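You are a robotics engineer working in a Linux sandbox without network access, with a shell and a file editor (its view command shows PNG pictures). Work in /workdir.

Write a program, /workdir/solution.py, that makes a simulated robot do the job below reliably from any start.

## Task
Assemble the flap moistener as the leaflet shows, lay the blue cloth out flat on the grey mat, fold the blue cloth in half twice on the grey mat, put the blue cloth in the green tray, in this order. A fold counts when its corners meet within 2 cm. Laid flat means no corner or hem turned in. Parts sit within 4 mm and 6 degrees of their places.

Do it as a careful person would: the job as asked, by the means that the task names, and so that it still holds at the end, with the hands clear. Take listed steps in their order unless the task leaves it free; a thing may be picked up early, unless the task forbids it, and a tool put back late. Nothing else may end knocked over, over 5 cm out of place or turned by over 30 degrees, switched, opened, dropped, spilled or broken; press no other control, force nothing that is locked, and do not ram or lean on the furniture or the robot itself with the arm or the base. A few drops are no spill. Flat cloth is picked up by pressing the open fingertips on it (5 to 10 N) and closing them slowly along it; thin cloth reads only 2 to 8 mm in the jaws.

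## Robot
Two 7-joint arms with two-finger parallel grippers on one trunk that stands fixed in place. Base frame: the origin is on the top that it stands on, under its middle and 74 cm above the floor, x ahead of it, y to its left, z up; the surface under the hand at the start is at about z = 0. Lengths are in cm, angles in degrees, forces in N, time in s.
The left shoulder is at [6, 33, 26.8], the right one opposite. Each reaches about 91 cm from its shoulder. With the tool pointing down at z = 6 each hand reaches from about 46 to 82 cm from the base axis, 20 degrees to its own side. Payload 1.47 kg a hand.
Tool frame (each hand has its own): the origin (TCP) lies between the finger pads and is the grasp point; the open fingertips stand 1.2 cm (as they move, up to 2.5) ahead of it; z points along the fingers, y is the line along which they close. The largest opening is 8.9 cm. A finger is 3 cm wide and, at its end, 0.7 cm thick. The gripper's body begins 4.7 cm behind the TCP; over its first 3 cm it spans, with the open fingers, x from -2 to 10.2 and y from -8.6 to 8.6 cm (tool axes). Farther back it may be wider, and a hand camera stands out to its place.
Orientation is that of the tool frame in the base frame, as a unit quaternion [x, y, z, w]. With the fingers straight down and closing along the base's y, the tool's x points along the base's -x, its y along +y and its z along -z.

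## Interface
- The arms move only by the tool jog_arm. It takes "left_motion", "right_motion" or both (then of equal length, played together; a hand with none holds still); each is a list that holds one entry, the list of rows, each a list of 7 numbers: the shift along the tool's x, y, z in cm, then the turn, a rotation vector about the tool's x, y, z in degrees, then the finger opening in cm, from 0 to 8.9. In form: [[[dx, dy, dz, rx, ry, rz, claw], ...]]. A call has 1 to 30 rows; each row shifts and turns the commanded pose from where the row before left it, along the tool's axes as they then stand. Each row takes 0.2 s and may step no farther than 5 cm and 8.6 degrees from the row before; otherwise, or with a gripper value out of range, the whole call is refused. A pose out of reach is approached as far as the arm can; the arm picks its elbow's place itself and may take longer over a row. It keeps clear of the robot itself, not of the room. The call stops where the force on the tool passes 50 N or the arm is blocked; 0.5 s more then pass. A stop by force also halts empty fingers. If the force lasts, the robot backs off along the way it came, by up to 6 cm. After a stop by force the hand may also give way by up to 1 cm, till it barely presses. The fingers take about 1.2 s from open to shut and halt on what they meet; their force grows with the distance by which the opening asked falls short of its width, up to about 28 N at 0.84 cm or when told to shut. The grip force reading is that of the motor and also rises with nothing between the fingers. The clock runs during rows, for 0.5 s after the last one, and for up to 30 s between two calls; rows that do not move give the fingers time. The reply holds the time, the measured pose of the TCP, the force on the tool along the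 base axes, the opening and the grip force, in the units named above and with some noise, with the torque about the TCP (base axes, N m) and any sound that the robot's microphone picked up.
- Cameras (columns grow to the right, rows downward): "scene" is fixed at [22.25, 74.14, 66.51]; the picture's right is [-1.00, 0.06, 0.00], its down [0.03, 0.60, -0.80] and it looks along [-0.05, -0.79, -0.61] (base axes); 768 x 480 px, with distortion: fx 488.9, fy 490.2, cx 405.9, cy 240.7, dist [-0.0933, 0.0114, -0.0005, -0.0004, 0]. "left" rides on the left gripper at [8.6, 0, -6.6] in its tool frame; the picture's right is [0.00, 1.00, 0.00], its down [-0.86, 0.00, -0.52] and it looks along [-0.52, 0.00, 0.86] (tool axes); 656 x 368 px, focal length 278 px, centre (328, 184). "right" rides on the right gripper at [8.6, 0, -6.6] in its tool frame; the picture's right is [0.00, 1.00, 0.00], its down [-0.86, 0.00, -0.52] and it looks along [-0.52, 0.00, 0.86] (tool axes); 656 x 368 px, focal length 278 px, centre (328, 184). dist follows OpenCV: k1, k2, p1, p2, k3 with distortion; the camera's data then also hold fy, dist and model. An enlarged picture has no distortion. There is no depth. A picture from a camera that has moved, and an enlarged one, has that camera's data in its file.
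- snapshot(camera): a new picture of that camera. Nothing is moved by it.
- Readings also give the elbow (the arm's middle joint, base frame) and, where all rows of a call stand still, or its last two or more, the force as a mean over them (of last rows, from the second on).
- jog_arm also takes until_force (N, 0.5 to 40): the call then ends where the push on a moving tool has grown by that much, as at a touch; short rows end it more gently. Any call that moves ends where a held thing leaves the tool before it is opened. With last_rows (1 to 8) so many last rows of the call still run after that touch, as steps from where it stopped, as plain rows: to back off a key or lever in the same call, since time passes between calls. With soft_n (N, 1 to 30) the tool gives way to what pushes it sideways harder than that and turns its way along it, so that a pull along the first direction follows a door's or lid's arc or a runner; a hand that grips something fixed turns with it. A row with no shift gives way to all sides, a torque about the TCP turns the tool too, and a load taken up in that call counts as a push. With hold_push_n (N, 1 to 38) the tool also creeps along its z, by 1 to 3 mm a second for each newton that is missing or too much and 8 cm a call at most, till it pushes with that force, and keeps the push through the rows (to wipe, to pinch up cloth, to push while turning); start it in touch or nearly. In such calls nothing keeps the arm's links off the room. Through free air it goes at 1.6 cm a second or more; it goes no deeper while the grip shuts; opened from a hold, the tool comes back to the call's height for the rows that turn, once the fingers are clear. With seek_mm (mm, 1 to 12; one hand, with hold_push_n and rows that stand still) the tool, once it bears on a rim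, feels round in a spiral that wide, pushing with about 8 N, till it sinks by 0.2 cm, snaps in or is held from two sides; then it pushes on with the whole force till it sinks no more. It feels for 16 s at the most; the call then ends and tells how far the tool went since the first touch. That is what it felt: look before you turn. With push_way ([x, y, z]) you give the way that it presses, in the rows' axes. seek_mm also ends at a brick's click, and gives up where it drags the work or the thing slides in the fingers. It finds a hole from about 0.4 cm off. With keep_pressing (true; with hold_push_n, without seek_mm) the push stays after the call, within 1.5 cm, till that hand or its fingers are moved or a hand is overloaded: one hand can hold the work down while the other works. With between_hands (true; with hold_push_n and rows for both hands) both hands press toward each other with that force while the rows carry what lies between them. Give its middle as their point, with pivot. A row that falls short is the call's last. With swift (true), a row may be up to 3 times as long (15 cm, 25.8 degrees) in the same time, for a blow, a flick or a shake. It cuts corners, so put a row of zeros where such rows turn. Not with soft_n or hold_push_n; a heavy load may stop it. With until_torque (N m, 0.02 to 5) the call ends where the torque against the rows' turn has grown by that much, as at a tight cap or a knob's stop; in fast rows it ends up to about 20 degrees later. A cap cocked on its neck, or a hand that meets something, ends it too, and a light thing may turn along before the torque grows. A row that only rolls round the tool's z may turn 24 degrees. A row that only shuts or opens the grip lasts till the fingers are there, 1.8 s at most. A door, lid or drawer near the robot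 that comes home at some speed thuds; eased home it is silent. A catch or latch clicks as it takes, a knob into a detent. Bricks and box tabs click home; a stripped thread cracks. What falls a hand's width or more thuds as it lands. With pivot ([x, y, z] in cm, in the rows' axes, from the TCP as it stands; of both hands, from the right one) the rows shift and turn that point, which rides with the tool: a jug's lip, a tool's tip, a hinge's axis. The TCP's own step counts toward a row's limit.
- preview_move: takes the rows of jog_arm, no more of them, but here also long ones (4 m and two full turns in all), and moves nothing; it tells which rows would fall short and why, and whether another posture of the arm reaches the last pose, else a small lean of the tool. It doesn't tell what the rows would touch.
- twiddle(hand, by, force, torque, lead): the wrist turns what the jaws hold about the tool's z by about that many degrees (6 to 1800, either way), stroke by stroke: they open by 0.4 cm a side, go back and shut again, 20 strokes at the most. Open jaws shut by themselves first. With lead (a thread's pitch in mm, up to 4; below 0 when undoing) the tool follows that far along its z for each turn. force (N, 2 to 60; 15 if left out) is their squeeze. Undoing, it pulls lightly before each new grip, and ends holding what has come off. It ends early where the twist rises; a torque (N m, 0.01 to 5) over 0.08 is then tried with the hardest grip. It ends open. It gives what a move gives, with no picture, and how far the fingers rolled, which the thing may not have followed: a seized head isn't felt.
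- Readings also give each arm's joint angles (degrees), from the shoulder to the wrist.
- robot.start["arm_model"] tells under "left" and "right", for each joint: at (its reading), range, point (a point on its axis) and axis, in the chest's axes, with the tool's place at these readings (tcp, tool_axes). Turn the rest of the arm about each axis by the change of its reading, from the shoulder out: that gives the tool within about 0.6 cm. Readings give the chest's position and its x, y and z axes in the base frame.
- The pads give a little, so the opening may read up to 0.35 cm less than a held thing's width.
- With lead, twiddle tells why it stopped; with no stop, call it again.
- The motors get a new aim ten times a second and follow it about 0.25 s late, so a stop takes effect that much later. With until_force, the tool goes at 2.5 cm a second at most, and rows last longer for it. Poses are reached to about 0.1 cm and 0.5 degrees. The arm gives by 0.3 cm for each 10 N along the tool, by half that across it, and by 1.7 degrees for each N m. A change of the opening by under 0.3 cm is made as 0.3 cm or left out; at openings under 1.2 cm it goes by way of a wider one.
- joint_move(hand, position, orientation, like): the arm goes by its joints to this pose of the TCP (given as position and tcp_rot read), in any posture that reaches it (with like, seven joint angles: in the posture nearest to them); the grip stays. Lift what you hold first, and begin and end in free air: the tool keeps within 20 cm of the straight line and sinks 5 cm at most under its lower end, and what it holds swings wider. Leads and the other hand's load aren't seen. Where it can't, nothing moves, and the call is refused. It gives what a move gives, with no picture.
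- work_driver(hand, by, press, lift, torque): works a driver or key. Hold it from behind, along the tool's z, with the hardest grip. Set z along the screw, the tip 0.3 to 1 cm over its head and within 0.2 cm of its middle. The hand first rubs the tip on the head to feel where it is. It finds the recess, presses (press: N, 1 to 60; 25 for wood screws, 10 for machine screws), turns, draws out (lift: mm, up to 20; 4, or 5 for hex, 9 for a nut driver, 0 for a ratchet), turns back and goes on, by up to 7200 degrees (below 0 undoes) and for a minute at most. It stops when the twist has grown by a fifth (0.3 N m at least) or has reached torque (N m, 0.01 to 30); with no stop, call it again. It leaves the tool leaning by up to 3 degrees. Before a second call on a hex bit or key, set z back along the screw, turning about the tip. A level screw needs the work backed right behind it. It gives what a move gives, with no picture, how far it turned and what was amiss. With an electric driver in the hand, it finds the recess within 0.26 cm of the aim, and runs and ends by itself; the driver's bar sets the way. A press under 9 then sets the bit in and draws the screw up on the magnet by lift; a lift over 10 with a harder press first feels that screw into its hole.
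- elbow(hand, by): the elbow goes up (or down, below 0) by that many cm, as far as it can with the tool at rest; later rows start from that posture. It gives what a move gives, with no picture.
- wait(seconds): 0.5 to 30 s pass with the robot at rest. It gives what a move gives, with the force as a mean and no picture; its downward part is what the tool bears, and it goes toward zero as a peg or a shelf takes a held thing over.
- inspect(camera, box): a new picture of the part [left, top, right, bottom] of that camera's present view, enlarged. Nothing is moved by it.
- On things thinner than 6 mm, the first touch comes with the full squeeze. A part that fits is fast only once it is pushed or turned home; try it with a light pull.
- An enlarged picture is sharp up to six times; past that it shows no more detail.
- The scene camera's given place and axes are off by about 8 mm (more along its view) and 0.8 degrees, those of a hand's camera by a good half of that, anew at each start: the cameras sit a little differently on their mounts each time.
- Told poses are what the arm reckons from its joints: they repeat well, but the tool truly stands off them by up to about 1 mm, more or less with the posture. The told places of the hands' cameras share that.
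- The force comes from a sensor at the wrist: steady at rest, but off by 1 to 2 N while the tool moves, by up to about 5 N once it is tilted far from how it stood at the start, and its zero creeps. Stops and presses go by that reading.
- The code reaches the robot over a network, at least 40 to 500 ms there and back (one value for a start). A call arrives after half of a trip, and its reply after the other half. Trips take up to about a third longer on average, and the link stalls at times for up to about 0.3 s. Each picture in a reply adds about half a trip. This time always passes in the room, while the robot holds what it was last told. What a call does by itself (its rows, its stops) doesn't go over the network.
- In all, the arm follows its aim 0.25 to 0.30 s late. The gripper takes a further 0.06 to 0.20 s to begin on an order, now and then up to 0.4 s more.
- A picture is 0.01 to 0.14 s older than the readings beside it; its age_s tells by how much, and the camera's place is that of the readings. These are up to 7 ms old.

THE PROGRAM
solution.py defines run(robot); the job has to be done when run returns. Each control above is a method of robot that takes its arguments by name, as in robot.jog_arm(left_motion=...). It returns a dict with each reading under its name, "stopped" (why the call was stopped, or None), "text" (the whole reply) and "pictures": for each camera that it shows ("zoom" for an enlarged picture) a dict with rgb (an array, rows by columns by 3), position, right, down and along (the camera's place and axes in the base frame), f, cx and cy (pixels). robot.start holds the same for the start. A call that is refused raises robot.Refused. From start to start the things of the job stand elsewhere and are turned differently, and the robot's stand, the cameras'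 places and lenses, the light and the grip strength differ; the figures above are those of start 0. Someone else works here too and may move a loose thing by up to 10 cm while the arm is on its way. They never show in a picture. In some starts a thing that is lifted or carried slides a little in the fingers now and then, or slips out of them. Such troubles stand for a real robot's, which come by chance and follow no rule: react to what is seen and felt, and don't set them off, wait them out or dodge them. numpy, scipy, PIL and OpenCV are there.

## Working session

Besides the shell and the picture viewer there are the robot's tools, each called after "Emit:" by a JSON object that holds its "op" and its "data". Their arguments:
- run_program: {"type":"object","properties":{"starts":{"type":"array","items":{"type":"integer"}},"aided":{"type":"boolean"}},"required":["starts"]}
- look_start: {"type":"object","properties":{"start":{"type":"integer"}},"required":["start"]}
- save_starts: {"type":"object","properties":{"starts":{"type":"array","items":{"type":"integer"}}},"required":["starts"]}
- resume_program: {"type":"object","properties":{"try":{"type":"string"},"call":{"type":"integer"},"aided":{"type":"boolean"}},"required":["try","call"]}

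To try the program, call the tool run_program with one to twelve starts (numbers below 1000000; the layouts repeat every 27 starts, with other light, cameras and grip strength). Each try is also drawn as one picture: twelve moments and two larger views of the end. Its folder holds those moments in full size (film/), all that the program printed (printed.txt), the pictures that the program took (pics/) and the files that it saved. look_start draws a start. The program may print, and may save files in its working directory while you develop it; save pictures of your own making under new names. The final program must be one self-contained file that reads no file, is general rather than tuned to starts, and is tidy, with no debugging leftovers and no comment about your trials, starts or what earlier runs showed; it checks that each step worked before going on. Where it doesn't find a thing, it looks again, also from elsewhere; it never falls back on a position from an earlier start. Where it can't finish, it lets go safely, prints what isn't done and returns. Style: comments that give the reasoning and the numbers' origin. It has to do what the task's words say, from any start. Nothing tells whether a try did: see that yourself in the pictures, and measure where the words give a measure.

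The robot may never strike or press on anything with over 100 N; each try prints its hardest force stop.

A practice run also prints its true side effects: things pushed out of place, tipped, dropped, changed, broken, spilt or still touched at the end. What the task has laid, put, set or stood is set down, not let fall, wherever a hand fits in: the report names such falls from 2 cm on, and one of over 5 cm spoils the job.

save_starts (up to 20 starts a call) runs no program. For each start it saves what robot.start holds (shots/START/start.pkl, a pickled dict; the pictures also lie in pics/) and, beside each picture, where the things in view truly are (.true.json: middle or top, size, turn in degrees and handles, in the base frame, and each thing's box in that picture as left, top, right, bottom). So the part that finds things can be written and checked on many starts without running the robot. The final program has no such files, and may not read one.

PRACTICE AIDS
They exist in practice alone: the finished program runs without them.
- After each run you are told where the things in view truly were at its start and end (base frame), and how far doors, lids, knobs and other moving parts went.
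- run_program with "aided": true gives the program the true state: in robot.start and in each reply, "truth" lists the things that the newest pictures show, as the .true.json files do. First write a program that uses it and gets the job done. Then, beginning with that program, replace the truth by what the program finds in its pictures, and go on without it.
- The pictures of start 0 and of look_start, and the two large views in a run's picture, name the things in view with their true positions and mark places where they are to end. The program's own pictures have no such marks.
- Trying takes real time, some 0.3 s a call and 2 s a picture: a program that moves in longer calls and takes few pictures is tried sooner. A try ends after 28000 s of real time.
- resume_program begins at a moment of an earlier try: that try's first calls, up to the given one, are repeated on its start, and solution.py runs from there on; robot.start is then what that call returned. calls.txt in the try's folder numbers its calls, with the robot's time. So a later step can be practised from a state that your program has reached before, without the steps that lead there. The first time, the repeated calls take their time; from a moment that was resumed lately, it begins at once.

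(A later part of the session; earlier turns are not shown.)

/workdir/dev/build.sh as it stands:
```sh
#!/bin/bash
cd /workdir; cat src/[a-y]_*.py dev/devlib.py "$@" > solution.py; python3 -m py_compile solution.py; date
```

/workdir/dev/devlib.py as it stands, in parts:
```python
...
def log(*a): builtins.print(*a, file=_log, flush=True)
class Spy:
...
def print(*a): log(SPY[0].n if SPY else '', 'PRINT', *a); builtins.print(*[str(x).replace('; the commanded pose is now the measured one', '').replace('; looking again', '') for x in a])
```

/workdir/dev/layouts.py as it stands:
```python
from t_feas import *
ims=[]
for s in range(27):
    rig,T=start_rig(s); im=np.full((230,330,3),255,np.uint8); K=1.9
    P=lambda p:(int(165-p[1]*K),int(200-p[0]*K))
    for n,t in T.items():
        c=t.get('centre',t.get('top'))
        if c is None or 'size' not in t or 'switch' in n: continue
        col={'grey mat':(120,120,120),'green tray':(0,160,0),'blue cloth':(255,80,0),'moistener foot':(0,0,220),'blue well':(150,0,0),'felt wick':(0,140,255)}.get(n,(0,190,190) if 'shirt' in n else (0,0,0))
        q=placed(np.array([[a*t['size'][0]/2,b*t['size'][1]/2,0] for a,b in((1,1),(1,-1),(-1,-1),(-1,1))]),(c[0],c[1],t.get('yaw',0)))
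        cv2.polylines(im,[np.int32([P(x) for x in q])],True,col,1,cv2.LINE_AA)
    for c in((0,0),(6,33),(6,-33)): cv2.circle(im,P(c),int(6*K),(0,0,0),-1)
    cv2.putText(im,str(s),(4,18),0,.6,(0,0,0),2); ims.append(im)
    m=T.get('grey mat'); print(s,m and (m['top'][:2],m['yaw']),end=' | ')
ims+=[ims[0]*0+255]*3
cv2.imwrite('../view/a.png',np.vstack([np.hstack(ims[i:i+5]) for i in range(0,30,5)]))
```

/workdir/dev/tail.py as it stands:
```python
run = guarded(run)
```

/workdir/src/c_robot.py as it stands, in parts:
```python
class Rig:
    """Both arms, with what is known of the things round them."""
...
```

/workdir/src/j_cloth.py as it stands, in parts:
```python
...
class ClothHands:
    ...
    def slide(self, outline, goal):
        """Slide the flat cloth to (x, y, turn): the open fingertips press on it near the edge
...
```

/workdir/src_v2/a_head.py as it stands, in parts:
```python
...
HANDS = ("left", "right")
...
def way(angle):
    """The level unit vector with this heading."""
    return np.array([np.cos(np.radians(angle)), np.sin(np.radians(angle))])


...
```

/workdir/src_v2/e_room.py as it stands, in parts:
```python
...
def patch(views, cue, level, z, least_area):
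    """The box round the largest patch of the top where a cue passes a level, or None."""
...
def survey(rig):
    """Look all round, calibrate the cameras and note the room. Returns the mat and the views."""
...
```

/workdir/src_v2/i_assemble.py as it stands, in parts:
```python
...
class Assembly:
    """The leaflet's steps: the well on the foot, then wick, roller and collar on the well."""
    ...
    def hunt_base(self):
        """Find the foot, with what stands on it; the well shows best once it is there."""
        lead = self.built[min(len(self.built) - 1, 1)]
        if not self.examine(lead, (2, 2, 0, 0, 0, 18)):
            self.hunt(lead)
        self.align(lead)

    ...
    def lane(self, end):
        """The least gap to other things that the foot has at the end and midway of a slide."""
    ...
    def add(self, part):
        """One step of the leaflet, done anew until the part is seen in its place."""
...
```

```bash
cd /workdir; cat src/h_parts.py
```

```text
# ---------------------------------------------------------------------------------------------
# The moistener's parts, and seeing them
# ---------------------------------------------------------------------------------------------
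# All measures were taken from enlarged pictures. A part's own frame has its origin under the
# middle and x along the length. Edges are rows (point, tangent); solids are rows of planes.

EDGE_STEP = 0.25


def block(x, y, z):
    """A box between these bounds, as planes (outward normal, offset)."""
    bounds = np.sort([x, y, z], axis=1)
    return np.c_[np.r_[-np.eye(3), np.eye(3)], np.r_[-bounds[:, 0], bounds[:, 1]]]


def circle(axis, centre, radius):
    """Points and tangents round the x axis (0) or the z axis (2)."""
    angles = np.linspace(0, 2 * np.pi, int(2 * np.pi * radius / EDGE_STEP), endpoint=False)
    out = np.roll(np.c_[0 * angles, np.cos(angles), np.sin(angles)], axis, axis=1)
    return np.c_[np.add(centre, radius * out), np.cross(np.eye(3)[axis], out)]


def drum(axis, centre, radius, length):
    """A cylinder as planes."""
    rim = circle(axis, (0, 0, 0), 1.0)[:, :3]
    normals = np.r_[rim, np.eye(3)[[axis]], -np.eye(3)[[axis]]]
    return np.c_[normals, normals @ centre + np.r_[np.full(len(rim), radius), [length / 2] * 2]]


def stroke(a, b):
    """Points and tangents from a to b."""
    count = max(int(dist(a, b) / EDGE_STEP), 1)
    shares = (np.arange(count)[:, None] + 0.5) / count
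    return np.c_[a + shares * np.subtract(b, a), np.tile(unit(np.subtract(b, a)), (count, 1))]


def mirrored(*strokes):
    """These strokes (a, b) in all four quarters of a part."""
    return np.vstack([stroke(np.multiply(a, signs), np.multiply(b, signs)) for a, b in strokes
                      for signs in itertools.product((1, -1), (1, -1), (1,))])


def border(x, y, z, notch=0.0):
    """The edges of a level rectangle with these half sides, less a notch in either end."""
    return mirrored(((0, y, z), (x - 0.1, y, z)), ((x, notch, z), (x, y - 0.1, z)))


def frame_of(outer, inner, z):
    """The four bars of a frame with these outer and inner half sides, as solids."""
    return [block(*xy, z) for s in (-1, 1) for xy in (
        ((-outer[0], outer[0]), (s * inner[1], s * outer[1])),
        ((s * inner[0], s * outer[0]), (-outer[1], outer[1])))]


def hidden(solids, points, eye):
    """Which of these points lie behind one of the solids, as seen from the eye."""
    behind = np.zeros(len(points), bool)
    for planes in solids:
        outside = points @ planes[:, :3].T - planes[:, 3] + 0.04
        slope = (eye - points) @ planes[:, :3].T
        crossing = -outside / np.where(np.abs(slope) < 1e-9, 1e-9, slope)
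        enter = np.where(slope < 0, crossing, 0).max(axis=1).clip(0)
        behind |= enter < np.where(slope >= 0, crossing, 1).min(axis=1)
    return behind


def redness(view):
    return np.minimum(tint(view, 1, -1, 0), 0.6 - tint(view, 0, 1, -1)) / 0.35


def navy(view):
    return tint(view, -1, 0, 1) / 0.4


def orange(view):
    return np.minimum(tint(view, 1, -1, 0) / 0.3, tint(view, 0, 1, -1) / 0.45)


def neutral(view):
    return 1.5 - np.maximum(np.abs(tint(view, 1, -1, 0)), np.abs(tint(view, 0, 1, -1))) / 0.16


def pale(view):
    light = brightness(view)
    return np.minimum(neutral(view), (light - np.percentile(light, 70)) / 0.35 + 1.4)


class Part:
    """What a part looks like, how it is handled, and where it is (origin `p`, axes `r`).

    The jaws take it across `width`, with the fingertips `grip` over its origin. In its place
    its origin stands `seat` over that of the part that bears it, and it passes that part's top
    at `entry`. The fingers may have to leave it up to `short` over its place.
    """

    rest = 0.0           # the height of its origin where it lies ready
    round = False
    short = 0.0
    spare = 1.6          # how much wider than the part the jaws open
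    pitches = (0, 12, -12, 24, -24)

    def __init__(self):
        self.p, self.r = None, np.eye(3)

    @property
    def yaw(self):
        return heading(self.r[:2, 0])

    def put(self, xy, yaw, z=None):
        self.p, self.r = at(xy, self.rest if z is None else z), turn(UP, yaw)

    def box(self):
        return Box(self.p, self.yaw, *self.size[:2], self.p[2] + self.size[2])

    def middle(self):
        return self.p + self.r[:, 2] * self.size[2] / 2

    def corners(self, margin=0.0):
        signs = np.array(list(itertools.product((-1, 1), repeat=3)))
        return self.middle() + signs * (np.divide(self.size, 2) + margin) @ self.r.T

    def hull(self):
        """Points whose outline in a picture covers the part."""
        return self.edges[:, :3] * (1.03, 1.04, 1) @ self.r.T + self.p

    def contour(self, eye):
        """The edges that may show from this point of its own frame."""
        return self.edges

    def hides(self, points, eye):
        return hidden(self.solids, (points - self.p) @ self.r, (eye - self.p) @ self.r)


class Foot(Part):
    name, size, colour = "foot", (11.2, 8.0, 1.6), staticmethod(redness)
    solids = [block((-5.53, 5.53), (-3.93, 3.93), (0.05, 1.0)),
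              *frame_of((5.0, 3.6), (4.5, 3.1), (1, 1.6)),
              *frame_of((5.0, 3.6), (4.28, 2.88), (1, 1.38))]
    edges = np.vstack([border(5.55, 3.95, 0.05), border(5.55, 3.95, 0.95), border(5.0, 3.6, 1.6),
                       border(5.0, 3.6, 1.0), border(4.5, 3.1, 1.6), border(4.28, 2.88, 1.38),
                       border(4.28, 2.88, 1.0)])
    outline = border(5.5, 3.9, 0.9)
    face = np.vstack([border(4.8, 3.3, 1.6), border(3, 2, 1)])


class Well(Part):
    name, size, colour = "well", (8.4, 5.6, 5.2), staticmethod(navy)
    width, grip, seat, entry = 5.6, 2.0, 1.0, 1.6
    solids = [block((-4.2, 4.2), (-2.8, 2.8), (0, 0.45)),
              *frame_of((4.2, 2.8), (3.6, 2.3), (0, 5.2))]
    edges = np.vstack([border(4.2, 2.8, 5.2, 0.75), border(3.6, 2.3, 5.2, 0.75),
                       border(4.2, 2.8, 0), mirrored(((4.2, 2.8, 0.2), (4.2, 2.8, 5.0)),
                                                     ((4.2, 0.45, 3.9), (4.2, 0.45, 4.9)))])
    outline = border(4.2, 2.8, 5.2)
    face = border(3.8, 2.45, 5.2, 0.8)


class Wick(Part):
    name, size, colour, round = "wick", (4.0, 4.0, 1.7), staticmethod(orange), True
    # The fingers fit into the well only lengthwise, nearly upright and with 0.2 cm to spare.
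    width, grip, seat, entry, pitches = 4.0, 0.8, 0.45, 5.2, (0, 6, -6)
    solids = [drum(2, (0, 0, 0.85), 1.98, 1.7)]
    edges = np.vstack([circle(2, (0, 0, 0.02), 1.98), circle(2, (0, 0, 1.68), 1.98)])
    outline = circle(2, (0, 0, 1.7), 2.0)
    face = np.vstack([circle(2, (0, 0, 1.7), 1.5), circle(2, (0, 0, 1.7), 0.7)])


class Roller(Part):
    name, size, colour = "roller", (8.8, 3.8, 3.8), staticmethod(pale)
    rest = 0.3           # on its chock
    # The fingertips meet the well's rim when the stubs have just entered the notches.
    width, grip, seat, entry, short = 3.8, 1.4, 2.35, 5.2, 1.55
    pitches = (0, 10, -10)
    solids = [drum(0, (0, 0, 1.9), 1.9, 7.0), drum(0, (0, 0, 1.9), 0.4, 8.8)]
    edges = np.vstack([circle(0, (s * x, 0, 1.9), radius) for s in (-1, 1)
                       for x, radius in ((3.47, 1.87), (4.37, 0.38))])
    outline = border(3.6, 2.0, 2.0)
    face = np.vstack([border(3.0, 1.3, 2.0), border(2.5, 0.5, 2.0)])

    def contour(self, eye):
        """Its ends, and the lines where the sight grazes the drum and the stubs."""
        toward, lines = (eye - UP * 1.9) * (0, 1, 1), [self.edges]
        for radius, first, last in ((1.9, -3.3, 3.3), (0.4, 3.6, 4.3), (0.4, -4.3, -3.6)):
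            graze = np.degrees(np.arccos(radius / np.linalg.norm(toward)))
            for angle in (graze, -graze):
                _, y, z = turn((1, 0, 0), angle) @ unit(toward) * radius + UP * 1.9
                lines.append(stroke((first, y, z), (last, y, z)))
        return np.vstack(lines)


class Collar(Part):
    name, size, colour = "collar", (9.8, 6.3, 1.1), staticmethod(neutral)
    # It is held by its thin plate; the fingertips below that meet the well's rim first.
    width, grip, seat, entry, short = 5.7, 0.3, 4.4, 6.15, 0.55
    pitches = (0, 8, -8)
    solids = [*frame_of((4.9, 2.85), (3.75, 1.85), (0.8, 1.1)),
              *(block((s * 4.6, s * 4.9), (-2.85, 2.85), (0, 0.8)) for s in (-1, 1)),
              *(block((s * 3.05, s * 4.6), (t * 2.9, t * 3.15), (0.1, 1.05))
                for s in (-1, 1) for t in (-1, 1))]
    edges = np.vstack([border(4.9, 2.85, 1.1), border(3.75, 1.85, 1.1), border(3.75, 1.85, 0.8),
                       mirrored(((0, 2.85, 0.8), (3.0, 2.85, 0.8)), ((4.9, 0, 0), (4.9, 2.8, 0)),
                                ((3.1, 3.15, 1.05), (4.6, 3.15, 1.05)),
                                ((3.1, 3.15, 0.1), (4.6, 3.15, 0.1)))])
    outline = np.vstack([border(4.9, 2.9, 1.0), border(3.7, 1.8, 1.0)])
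    face = border(4.3, 2.35, 1.1)


def grain(picture, faint):
    """The edges' directions as (cos, sin) of twice the normal's angle, 1 long where distinct."""
    gx, gy = (cv2.Sobel(picture, cv2.CV_32F, *order, scale=1 / 8) for order in ((1, 0), (0, 1)))
    both = np.dstack([(gx * gx - gy * gy).sum(axis=2), 2 * (gx * gy).sum(axis=2)])
    return both / (np.linalg.norm(both, axis=2, keepdims=True) + 3 * faint ** 2)


def doubled(tangents):
    """What grain() gives on edges that run along these level or picture directions."""
    x, y = tangents[..., 0], tangents[..., 1]
    return np.stack([y * y - x * x, -2 * x * y], axis=-1) / (x * x + y * y + 1e-12)[..., None]


def search(views, part, centre, reach, taken=()):
    """Likely places of a part within reach of a point, best first: (score, xy, yaw).

    The score joins the part's colour with its outline, of which the weaker pair of sides counts.
    """
    chart, z = Chart(centre, reach + 7, 0.3), part.rest + part.outline[0, 2]
    layers = np.array([grain(chart.lay(view, view.log, z), 0.04) for view in views])
    edges = np.nansum(layers, axis=0) / np.maximum(np.isfinite(layers).sum(axis=0), 1)
    edges = cv2.GaussianBlur(np.float32(edges), (0, 0), 0.7)
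    colour = np.clip(chart.merge(views, part.colour, z), 0, 1)
    lengthwise = np.abs(part.outline[:, 3]) > 0.7
    groups = [part.outline[(lengthwise == side) & (np.sign(part.outline[:, int(side)]) == sign)]
              for side in (False, True) for sign in (-1, 1)]
    best, yaws = np.zeros(chart.xy.shape[:2]), np.zeros(chart.xy.shape[:2])
    for yaw in range(0, 180, 180 if part.round else 6):
        r, sides = turn(UP, yaw), []
        for group in groups:
            weights = doubled(group[:, 3:] @ r.T) / len(group)
            sides.append(sum(gather(edges[..., k], chart.stamp(group[:, :3] @ r.T, weights[:, k]))
                             for k in (0, 1)))
        inside = gather(colour, chart.stamp(part.face[:, :3] @ r.T, 1 / len(part.face)))
        score = np.prod(np.clip(sides, 0.02, 1), axis=0) ** 0.25 * inside ** 2
        yaws[score > best] = yaw
        best = np.maximum(best, score)
    best[np.linalg.norm(chart.xy - centre[:2], axis=2) > reach] = 0
    for other in taken:
        best[np.linalg.norm(chart.xy - other.p[:2], axis=2) < 3] = 0
    places = []
    for _ in range(4):
        score, xy = chart.peak(best)
        places.append((score, xy, yaws.flat[np.argmax(best)]))
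        best[np.linalg.norm(chart.xy - xy, axis=2) < 3] = 0
    return places


class Fit:
    """Fits a part's pose to its edges in one view.

    The pose is changed by shifts along and turns about `axes`; `spreads` tell how far each of
    these six is likely to be off. `screens` are other parts that may hide some of it; `least`
    is the share of its edges that should show all the same.
    """

    def __init__(self, view, part, spreads, axes=np.eye(3), screens=(), least=0.5):
        self.view, self.part, self.axes, self.screens = view, part, axes, screens
        eye = (view.pose()[0] - part.p) @ part.r
        self.least = least * np.sum(~hidden(part.solids, part.contour(eye)[:, :3], eye))
        self.spreads, self.middle, self.r = np.array(spreads), part.middle(), part.r
        self.scale = view.focal / dist(self.middle, view.pose()[0])      # pixels to a centimetre
        self.field = view.free[..., None] * grain(
            cv2.GaussianBlur(view.log, (0, 0), 0.03 * self.scale), 0.4 / self.scale)

    def posed(self, change):
        r = from_rotvec(self.axes @ change[3:]) @ self.r
        return self.middle + self.axes @ change[:3] - r[:, 2] * self.part.size[2] / 2, r

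    def edges(self, change):
        """The points and tangents, in its own frame, of the edges that the part shows."""
        (p, r), eye = self.posed(change), self.view.pose()[0]
        edges = self.part.contour((eye - p) @ r)
        shown = ~hidden(self.part.solids, edges[:, :3], (eye - p) @ r)
        for screen in self.screens:
            shown &= ~screen.hides(edges[:, :3] @ r.T + p, eye)
        return edges[shown, :3], edges[shown, 3:]

    def scan(self, change, spans, step, count):
        """The best few distinct changes on a grid of +-spans round this one."""
        view, soft = self.view, cv2.GaussianBlur(self.field, (0, 0), step * self.scale / 2)
        # A turn of 14 degrees moves the part's ends by about 1 cm.
        steps = np.repeat([step, step * 14], 3)
        marks = [np.arange(-(span // s), span // s + 1) * s for span, s in zip(spans, steps)]
        shifts, changes, scores = np.array(list(itertools.product(*marks[:3]))), [], []
        for swing in itertools.product(*marks[3:]):
            turned = change + np.r_[0, 0, 0, swing]
            (p, r), (points, tangents) = self.posed(turned), self.edges(turned)
            changes.append(turned + np.pad(shifts, ((0, 0), (0, 3))))
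            if len(points) == 0:
                scores.append(np.zeros(len(shifts)))
                continue
            points = points @ r.T + p
            along = view.project(points + 0.05 * tangents @ r.T) - view.project(points)
            values = view.sample(soft, view.project(points + (shifts @ self.axes.T)[:, None]))
            scores.append((values * doubled(along)).sum(axis=(1, 2)) / max(len(points), self.least))
        changes, scores, best = np.vstack(changes), np.concatenate(scores), []
        while len(best) < count and scores.max() > -1:
            best.append(changes[np.argmax(scores)])
            scores[np.abs((changes - best[-1]) / steps).max(axis=1) < 2.5] = -1
        return best

    def refine(self, change):
        """(share of the edges found, change) after drawing the edges onto those in the view."""
        view, share = self.view, 0.0
        for reach in (0.12, 0.08, 0.06):
            (p, r), (points, tangents) = self.posed(change), self.edges(change)
            if len(points) < 10:
                return 0.0, change
            pixels, across, offsets, slopes = across_edges(
                view, points @ r.T + p, tangents @ r.T, max(round(reach * self.scale), 2))
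            shift, height = strongest(offsets, np.linalg.norm(slopes, axis=2))
            found, shown = pixels + shift[:, None] * across, view.shows(pixels)
            weight = np.clip(height / 0.15, 0, 1) * shown

            def misses(change):
                p, r = self.posed(change)
                off = ((view.project(points @ r.T + p) - found) * across).sum(axis=1)
                return np.r_[weight * off / self.scale / 0.025, change / self.spreads]

            fit = optimize.least_squares(misses, change, loss=lambda z: soft_loss(z, len(points)))
            change, near = fit.x, np.abs(fit.fun[:len(points)]) < 1.6 * weight
            share = np.sum(near & (weight > 0.4)) / max(shown.sum(), self.least)
        return float(share), change

    def adopt(self, spans):
        """Search within +-spans and give the part the pose found; False if it is not there.

        A true fit finds 0.7 to 1 of the edges, a false one seldom more than 0.4.
        """
        close = np.sign(spans) * np.repeat([0.25, 3], 3)
        self.share, change = max((self.refine(self.scan(rough, close, 0.07, 1)[0])
                                  for rough in self.scan(np.zeros(6), spans, 0.2, 3)),
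                                 key=lambda fitted: fitted[0])
        if self.share > 0.56:
            self.part.p, self.part.r = self.posed(change)
        return self.share > 0.56


def soft_loss(squares, count):
    """Cauchy's loss and its derivatives for the first `count` misses, squares for the rest."""
    soft = np.arange(len(squares)) < count
    slope = np.where(soft, 1 / (1 + squares), 1.0)
    return np.array([np.where(soft, np.log1p(squares), squares), slope, -slope ** 2 * soft])
```

```bash
cd /workdir/dev; cat > exp21.py <<'EOF'
def run(robot):
    robot = Spy(robot); rig = Rig(robot)
    mat, views = survey(rig)
    pickle.dump({h: rig.arms[h].mount for h in HANDS}, open('mounts.pkl', 'wb'))
    rig.obstacles['tray'] = patch(views, greenness, 0.12, 1.1, 200)
    job = Assembly(rig, mat, views)
    b = patch(views, navy, 0.9, 3.3, 70); rig.obstacles['cloth'] = b; log('cloth', b.centre, b.half)
    job.hunt_base(); foot = job.foot
    opts = []
    for wall, aside, L in itertools.product(range(0, 360, 90), (0, 25, -25), (12, 15, 18)):
        end = foot.p[:2] + L * way(foot.yaw + wall + aside)
        if end[0] > 15: opts.append((min(job.lane(end), 2) + L / 30, wall, end))
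    sc, wall, end = max(opts, key=lambda o: o[0]); log('slide', foot.p, end, sc)
    job.slide(foot.yaw + wall, 3.3 if wall % 180 == 0 else 1.9, end); job.hunt_base()
    job.add(job.well)
    builtins.print('built')
EOF
./build.sh dev/exp21.py dev/tail.py; python3 layouts.py 2>&1 | head -40
```

```text
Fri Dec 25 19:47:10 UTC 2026
0 None | 1 ([28.3, 19.0], -90.0) | 2 ([28.3, 24.0], -90.0) | 3 None | 4 None | 5 ([28.3, 19.0], -90.0) | 6 ([16.0, 6.6], 45.0) | 7 None | 8 ([13.6, -9.0], -45.0) | 9 ([23.3, 14.0], -90.0) | 10 ([28.3, 19.0], -90.0) | 11 ([28.3, 19.0], -90.0) | 12 None | 13 ([28.3, 19.0], -90.0) | 14 ([28.3, 19.0], -90.0) | 15 ([28.3, 19.0], -90.0) | 16 None | 17 None | 18 None | 19 None | 20 ([28.3, 24.0], -90.0) | 21 None | 22 ([13.6, -9.0], -45.0) | 23 ([28.3, 19.0], -90.0) | 24 ([28.3, 19.0], -90.0) | 25 ([13.6, -9.0], -45.0) | 26 ([28.3, 19.0], -90.0) | 
```

Emit:
{"op": "run_program", "data": {"starts": [6,1], "aided": true}}

```text
start 6: the program ran to its end; ended at 100 s after 58 calls; force stops 0; side effects: none; picture: runs/048_start6/film.png
truly, at the start (base frame, cm): moistener foot middle [46.1, 12.2, 0.8], turned 31.0 degrees; blue well middle [48.9, 32.4, 2.6], turned 53.0 degrees; felt wick middle [60.2, 22.5, 0.9], turned -66.0 degrees; white roller middle [39.4, 44.5, 2.2], turned 143.0 degrees; steel collar middle [36.3, 24.8, 0.6], turned -70.0 degrees; blue cloth middle [20.0, 0.9, 2.6], its own corners [[21.3, -3.1, 1.6], [29.0, 7.0, 0.2], [24.6, -2.3, 3.0], [14.4, -7.9, 0.1]], 21% lying open; grey mat top [16.0, 6.6, 0.0], turned 45.0 degrees; green tray top [58.7, 52.0, 0.4], turned 39.0 degrees; moistener leaflet middle [26.9, 58.4, 13.3], turned 39.0 degrees; roller chock middle [39.3, 44.6, 0.6], turned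 52.0 degrees; green tray middle [58.7, 52.0, 1.1], turned 39.0 degrees
truly, at the end (base frame, cm): moistener foot middle [63.0, 15.1, 0.8], turned 31.0 degrees; blue well middle [62.9, 15.0, 3.6], turned 31.0 degrees; felt wick middle [60.5, 22.8, 0.9], turned -60.0 degrees; white roller middle [39.4, 44.5, 2.2], turned 143.0 degrees; steel collar middle [36.3, 24.8, 0.6], turned -70.0 degrees; blue cloth middle [20.0, 0.9, 2.6], its own corners [[21.3, -3.1, 1.6], [29.0, 7.0, 0.2], [24.6, -2.3, 3.0], [14.4, -7.9, 0.1]], 21% lying open; grey mat top [16.0, 6.6, 0.0], turned 45.0 degrees; green tray top [58.7, 52.0, 0.4], turned 39.0 degrees; green tray middle [58.7, 52.0, 1.1], turned 39.0 degrees; roller chock middle [39.3, 44.6, 0.6], turned 52.0 degrees
built

start 1: the program ran to its end; ended at 98 s after 54 calls; force stops 1, the hardest at 50 N; side effects: none; picture: runs/048_start1/film.png
truly, at the start (base frame, cm): moistener foot middle [19.8, -6.2, 0.8], turned -89.0 degrees; blue well middle [42.1, -23.9, 2.6], turned -5.0 degrees; felt wick middle [42.5, -6.4, 0.9], turned 162.0 degrees; white roller middle [27.7, -20.9, 2.2], turned -4.0 degrees; steel collar middle [14.1, -21.6, 0.6], turned -102.0 degrees; blue cloth middle [25.2, 21.4, 2.3], its own corners [[20.6, 22.4, 0.1], [25.5, 10.9, 0.2], [22.1, 20.7, 4.4], [19.8, 28.8, 0.1]], 22% lying open; grey mat top [28.3, 19.0, 0.0], turned -90.0 degrees; green tray top [26.7, -42.4, 0.4], turned -93.0 degrees; roller chock middle [27.9, -20.9, 0.6], turned -94.0 degrees; moistener leaflet middle [62.1, -18.4, 13.3], turned -82.0 degrees; green tray middle [26.7, -42.4, 1.1], turned -93.0 degrees
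truly, at the end (base frame, cm): moistener foot middle [31.7, -1.5, 0.8], turned -93.0 degrees; blue well middle [31.6, -1.5, 3.6], turned -93.0 degrees; felt wick middle [42.5, -6.4, 0.9], turned 162.0 degrees; white roller middle [27.7, -20.9, 2.2], turned -4.0 degrees; steel collar middle [14.1, -21.6, 0.6], turned -102.0 degrees; blue cloth middle [25.2, 21.4, 2.3], its own corners [[20.6, 22.4, 0.1], [25.5, 10.9, 0.2], [22.1, 20.7, 4.4], [19.8, 28.8, 0.1]], 22% lying open; grey mat top [28.3, 19.0, 0.0], turned -90.0 degrees; green tray top [26.7, -42.4, 0.4], turned -93.0 degrees; roller chock middle [27.9, -20.9, 0.6], turned -94.0 degrees; moistener leaflet middle [62.1, -18.4, 13.3], turned -82.0 degrees; green tray middle [26.7, -42.4, 1.1], turned -93.0 degrees
built
```

View /workdir/runs/048_start6/film.png

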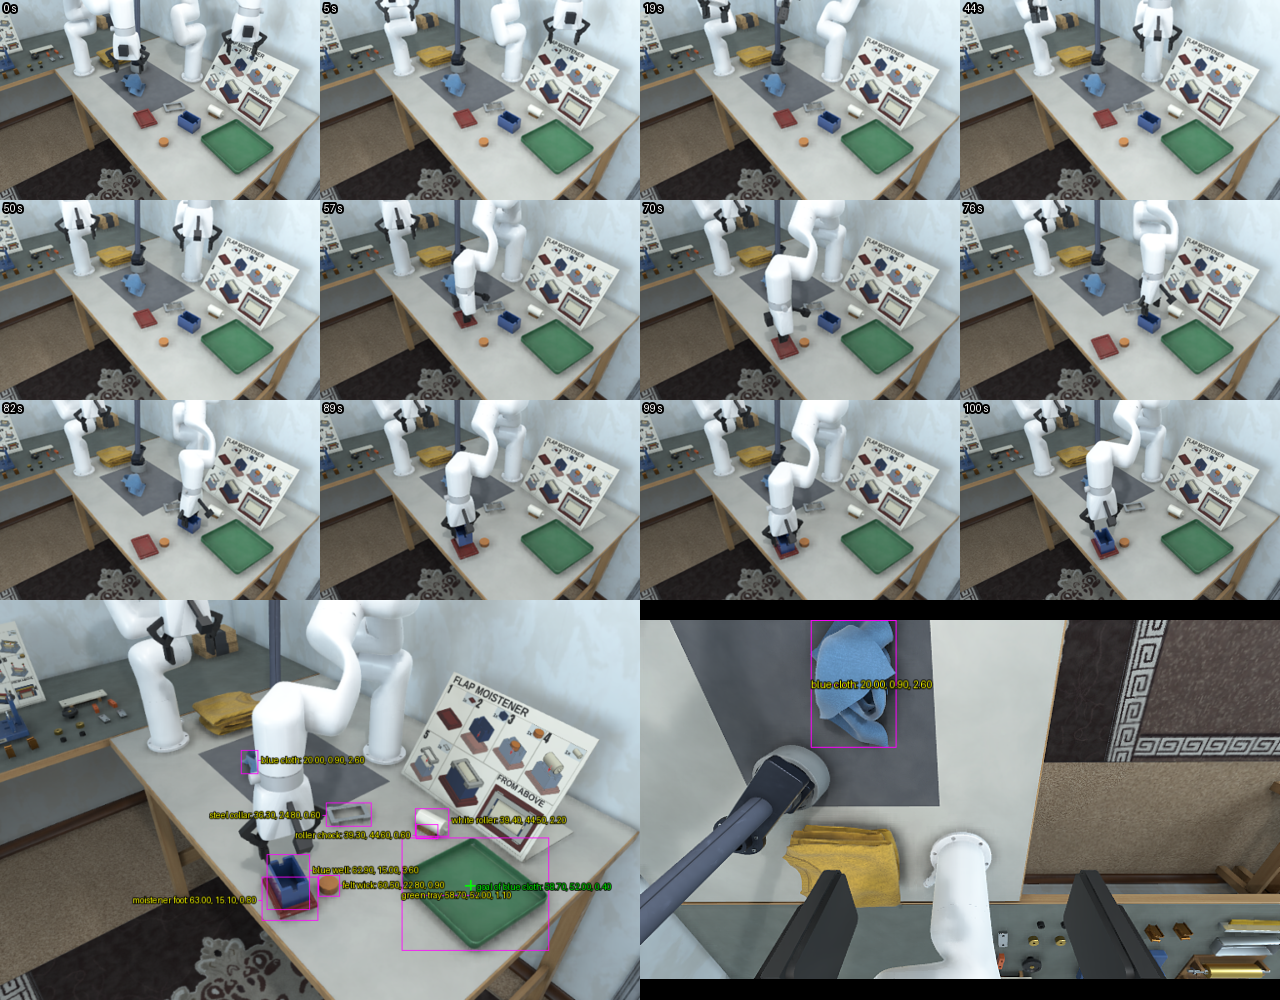

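```bash
cd /workdir; cat runs/048_start1/log.txt; grep -n "50 N\|stopped" runs/048_start1/spy.txt | cut -c1-400
```

```text
cloth [25.25 20.25  3.3 ] [9.04 6.19 3.3 ]
24 adopt foot 0.77 [19.81 -6.14  0.18] yaw 90.9 tilt 0.9 moved [0.11 0.05 0.18] 
slide [19.81 -6.14  0.  ] [33.31  0.4 ] 2.5
31 slide (360.8549827211828, 1.9, array([33.31,  0.4 ])) True 
33 adopt foot 0.78 [31.66 -1.45  0.1 ] yaw 87.4 tilt 0.9 moved [ 0.01 -1.21  0.1 ] 
36 adopt well 0.97 [ 42.06 -23.86   0.1 ] yaw 174.5 tilt 0.2 moved [-0.14  0.03  0.1 ] 
41 take well left pitch 0 open 5.61 
43 adopt well 0.94 [22.94 -6.37  1.33] yaw 87.3 tilt 0.1 moved [-0.11 -0.02 -0.02] 
45 adopt well 0.91 [31.77  0.05  4.16] yaw 87.4 tilt 0.2 moved [ 0.06 -0.06 -0.05] 
46 adopt foot 0.75 [31.69 -1.43  0.12] yaw 87.3 tilt 0.5 moved [0.03 0.03 0.12] 
53 insert well True 
54 adopt well 0.92 [31.67 -1.47  1.19] yaw 87.3 tilt 0.8 moved [-0.04 -0.06  0.07] 
54 in_place well True [-0.03  0.02  0.07] 
27:27 53 58.0 jog_arm {'until_force': 2.5} L10 p[21.68, -6.17, 3.45] f[-0.1, 0.0, 0.4] o0.0 q[64, 12, 3, 139, -1, 28, 160] stopped in row 10 (left hand): the force on the tool changed by as much as was asked; the commanded pose now lies on the row's line, as far along as the tool got
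29:29 58 65.4 jog_arm {'until_force': 18} L30 p[33.84, -0.22, 3.61] f[0.2, 0.1, -0.2] o0.0 q[51, 13, -1, 136, 1, 30, 139] stops so far: 1, the hardest at 50 N stopped in row 30 (left hand): the force on the tool passed its limit at 50 N (the readings are from after the stop); the commanded pose is now the measured one
30:30 59 66.2 jog_arm {} L1 p[33.41, -0.29, 3.72] f[0.1, 0.1, 0.0] o0.0 q[51, 12, -1, 137, 1, 29, 139] stops so far: 1, the hardest at 50 N
31:31 60 67.3 jog_arm {} L2 p[33.37, -0.37, 9.8] f[0.1, 0.1, -0.4] o0.0 q[51, 4, -1, 135, 0, 40, 140] stops so far: 1, the hardest at 50 N
32:32 62 70.7 jog_arm {} L13 p[26.4, -0.32, 16.32] f[0.2, 0.4, -0.1] o8.85 q[58, -15, 8, 148, -31, 41, 89] stops so far: 1, the hardest at 50 N
34:34 64 73.2 jog_arm {} R6 p[31.96, -47.99, 35.94] f[0.0, 0.0, 0.0] o8.88 q[8, -39, -25, 125, -15, 91, 18] stops so far: 1, the hardest at 50 N
35:35 66 75.7 jog_arm {} L9 p[42.06, -24.08, 10.85] f[-0.3, 0.3, 0.0] o7.17 q[53, 49, 7, 64, -6, 66, 54] stops so far: 1, the hardest at 50 N
37:37 67 77.0 jog_arm {} L1 p[41.91, -23.93, 8.54] f[-0.2, 0.2, -0.2] o7.17 q[53, 49, 7, 67, -6, 63, 55] stops so far: 1, the hardest at 50 N
38:38 68 79.8 jog_arm {'until_force': 4} L11 p[41.93, -24.0, 4.44] f[0.0, 0.3, -0.1] o7.17 q[53, 53, 6, 68, -6, 58, 55] stops so far: 1, the hardest at 50 N
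39:39 69 80.7 jog_arm {} L1 p[42.06, -23.82, 4.23] f[0.0, 0.1, -0.1] o7.17 q[53, 53, 6, 68, -6, 58, 55] stops so far: 1, the hardest at 50 N
40:40 70 82.1 jog_arm {} L1 p[42.05, -23.82, 4.26] f[0.7, -0.6, 0.3] o5.61 q[53, 52, 6, 69, -6, 58, 55] stops so far: 1, the hardest at 50 N
41:41 71 83.2 jog_arm {} L2 p[42.05, -23.8, 5.6] f[0.0, 0.1, -2.2] o5.61 q[53, 51, 6, 68, -6, 59, 55] stops so far: 1, the hardest at 50 N
42:42 74 87.1 jog_arm {} L14 p[22.97, -6.47, 5.47] f[-0.2, 0.5, -2.2] o5.61 q[39, 11, 26, 136, -9, 33, -19] stops so far: 1, the hardest at 50 N
44:44 76 89.2 jog_arm {} L5 p[31.73, 0.0, 8.25] f[0.5, 0.5, -2.2] o5.61 q[29, 4, 22, 138, -3, 37, -37] stops so far: 1, the hardest at 50 N
47:47 78 90.5 jog_arm {} L1 p[31.65, -1.48, 8.25] f[-0.1, 0.3, -2.2] o5.61 q[30, 6, 23, 136, -4, 37, -35] stops so far: 1, the hardest at 50 N
48:48 79 91.6 jog_arm {} L2 p[31.66, -1.47, 6.29] f[0.0, 0.2, -2.2] o5.61 q[30, 9, 22, 136, -7, 34, -34] stops so far: 1, the hardest at 50 N
49:49 80 94.2 jog_arm {'until_force': 5} L9 p[31.6, -1.47, 5.27] f[0.2, 0.5, -1.9] o5.61 q[30, 11, 22, 137, -8, 33, -33] stops so far: 1, the hardest at 50 N stopped in row 9 (left hand): the force on the tool changed by as much as was asked; the commanded pose now lies on the row's line, as far along as the tool got
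50:50 81 95.1 jog_arm {} L1 p[31.62, -1.48, 5.27] f[0.1, 0.2, -2.0] o5.61 q[30, 11, 22, 136, -8, 33, -33] stops so far: 1, the hardest at 50 N
51:51 82 96.4 jog_arm {} L1 p[31.62, -1.48, 5.27] f[0.0, 0.2, 0.0] o7.17 q[30, 11, 22, 136, -8, 33, -33] stops so far: 1, the hardest at 50 N
52:52 83 97.2 jog_arm {} L1 p[31.71, -1.44, 4.84] f[0.2, 0.1, 0.0] o7.17 q[30, 12, 21, 137, -8, 32, -32] stops so far: 1, the hardest at 50 N
53:53 83 98.3 jog_arm {} L2 p[31.76, -1.44, 12.76] f[0.3, -0.2, -0.3] o7.17 q[29, 0, 24, 134, 0, 45, -38] stops so far: 1, the hardest at 50 N
```

View /workdir/runs/048_start1/film.png

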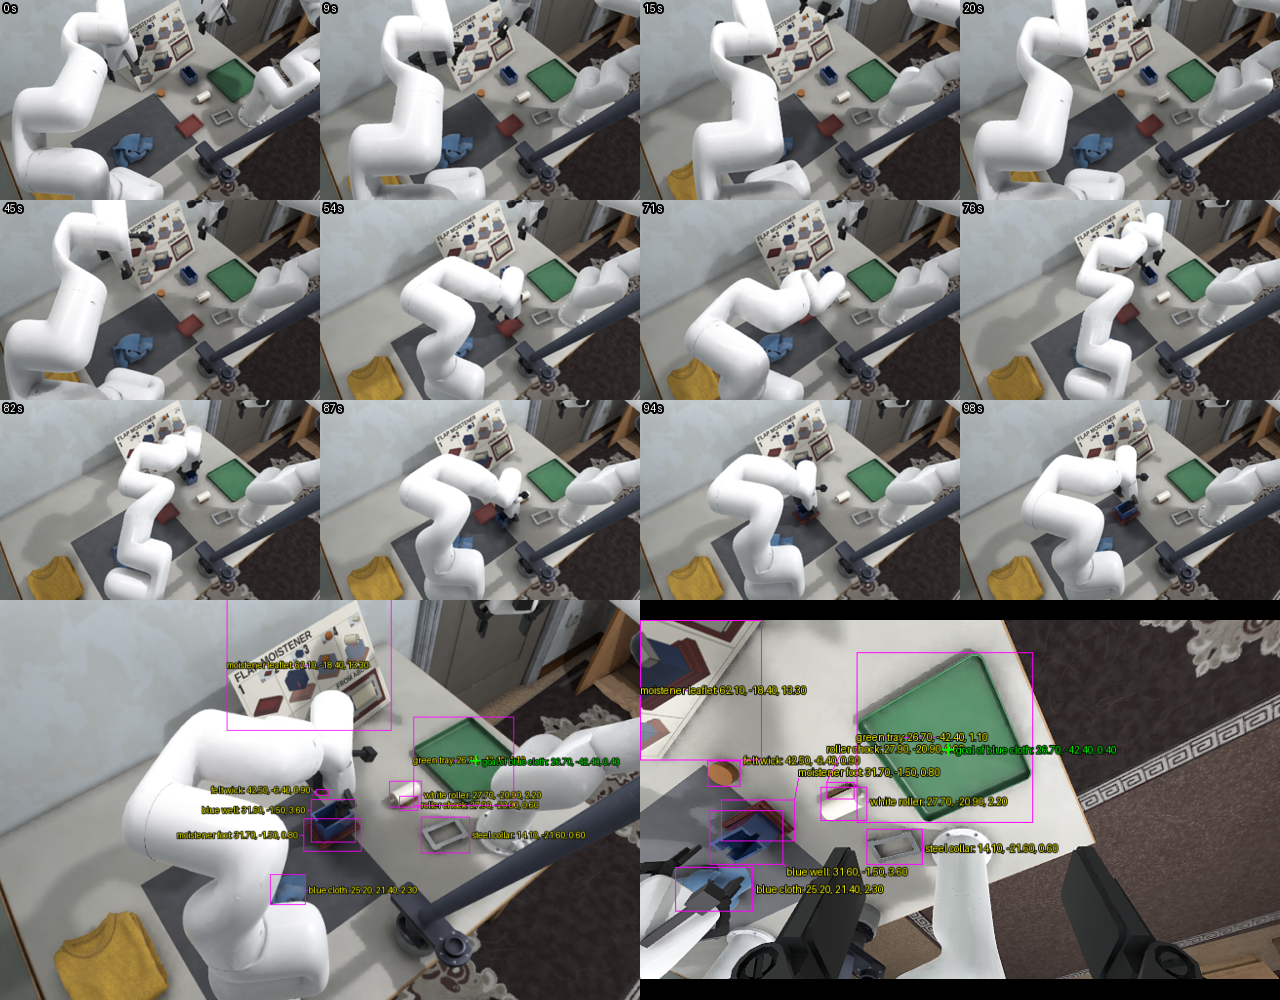

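```bash
cd /workdir; sed -n 24,31p runs/048_start1/spy.txt | cut -c1-330; sed -n 24,36p runs/048_start6/spy.txt | cut -c1-230; ls runs/048_start1 runs/048_start1/film
```

```text
24 47  inspect {'camera': 'left', 'box': [127, 32, 526, 256]}
25 51 54.4 jog_arm {} L28 p[21.69, -6.14, 7.38] f[0.2, 0.2, 0.1] o0.0 q[59, 6, 8, 138, -1, 35, 159]
26 52 55.3 jog_arm {} L1 p[21.73, -6.19, 4.63] f[0.3, 0.1, -0.1] o0.0 q[64, 10, 3, 138, -1, 30, 159]
27 53 58.0 jog_arm {'until_force': 2.5} L10 p[21.68, -6.17, 3.45] f[-0.1, 0.0, 0.4] o0.0 q[64, 12, 3, 139, -1, 28, 160] stopped in row 10 (left hand): the force on the tool changed by as much as was asked; the commanded pose now lies on the row's line, as far along as the tool got
28 54 58.9 jog_arm {} L1 p[21.65, -6.17, 3.55] f[0.0, 0.0, -0.1] o0.0 q[64, 11, 3, 139, -1, 29, 160]
29 58 65.4 jog_arm {'until_force': 18} L30 p[33.84, -0.22, 3.61] f[0.2, 0.1, -0.2] o0.0 q[51, 13, -1, 136, 1, 30, 139] stops so far: 1, the hardest at 50 N stopped in row 30 (left hand): the force on the tool passed its limit at 50 N (the readings are from after the stop); the commanded pose is now the measured one
30 59 66.2 jog_arm {} L1 p[33.41, -0.29, 3.72] f[0.1, 0.1, 0.0] o0.0 q[51, 12, -1, 137, 1, 29, 139] stops so far: 1, the hardest at 50 N
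31 60 67.3 jog_arm {} L2 p[33.37, -0.37, 9.8] f[0.1, 0.1, -0.4] o0.0 q[51, 4, -1, 135, 0, 40, 140] stops so far: 1, the hardest at 50 N
24 47  inspect {'camera': 'right', 'box': [140, 41, 513, 250]}
25 50 50.0 jog_arm {} R10 p[40.58, -13.02, 35.97] f[0.2, 0.1, 0.2] o8.89 q[50, -15, -16, 110, -4, 84, 4]
26 52 53.8 jog_arm {} L16 p[48.8, 13.7, 7.46] f[0.0, -0.1, -0.3] o0.0 q[32, 13, -8, 128, 3, 38, 142]
27 53 54.6 jog_arm {} L1 p[48.84, 13.68, 4.67] f[0.2, 0.1, -0.3] o0.0 q[32, 17, -7, 128, 4, 34, 141]
28 54 57.3 jog_arm {'until_force': 2.5} L10 p[48.83, 13.69, 3.41] f[-0.3, 0.0, 0.2] o0.0 q[32, 18, -7, 128, 4, 32, 141] stopped in row 10 (left hand): the force on the tool changed by as much as was asked; the commanded pose now l
29 55 58.1 jog_arm {} L1 p[48.83, 13.68, 3.52] f[0.1, -0.1, -0.3] o0.0 q[32, 18, -7, 128, 4, 32, 141]
30 60 64.7 jog_arm {'until_force': 18} L30 p[63.35, 15.4, 3.65] f[-5.5, -0.2, 1.9] o0.0 q[23, 38, -8, 95, 7, 46, 133]
31 62 66.7 jog_arm {'until_force': 18} L7 p[66.94, 15.84, 3.79] f[-5.1, -0.1, 5.3] o0.0 q[21, 44, -8, 84, 7, 51, 132]
32 62 67.5 jog_arm {} L1 p[66.6, 15.75, 3.55] f[0.0, -0.2, -0.1] o0.0 q[22, 44, -8, 85, 7, 50, 132]
33 63 68.5 jog_arm {} L2 p[66.5, 15.63, 9.51] f[-0.2, -0.1, -0.7] o0.0 q[22, 39, -9, 84, 6, 57, 132]
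34 65 70.3 jog_arm {} R4 p[27.13, -11.87, 35.95] f[0.0, -0.2, 0.6] o8.89 q[55, -34, -7, 126, -4, 88, 4]
35 67 72.9 jog_arm {} L10 p[61.25, 9.74, 16.3] f[0.0, 0.1, -0.4] o8.84 q[37, 29, -7, 91, -23, 62, 102]
36 67  inspect {'camera': 'left', 'box': [134, 36, 531, 259]}
runs/048_start1:
calls.txt
film
film.png
fits.pkl
log.txt
mounts.pkl
pics
pics.pkl
printed.txt
solution.py
spy.txt

runs/048_start1/film:
00_0s.png
01_9s.png
02_15s.png
03_20s.png
04_45s.png
05_54s.png
06_71s.png
07_76s.png
08_82s.png
09_87s.png
10_94s.png
11_98s.png
```

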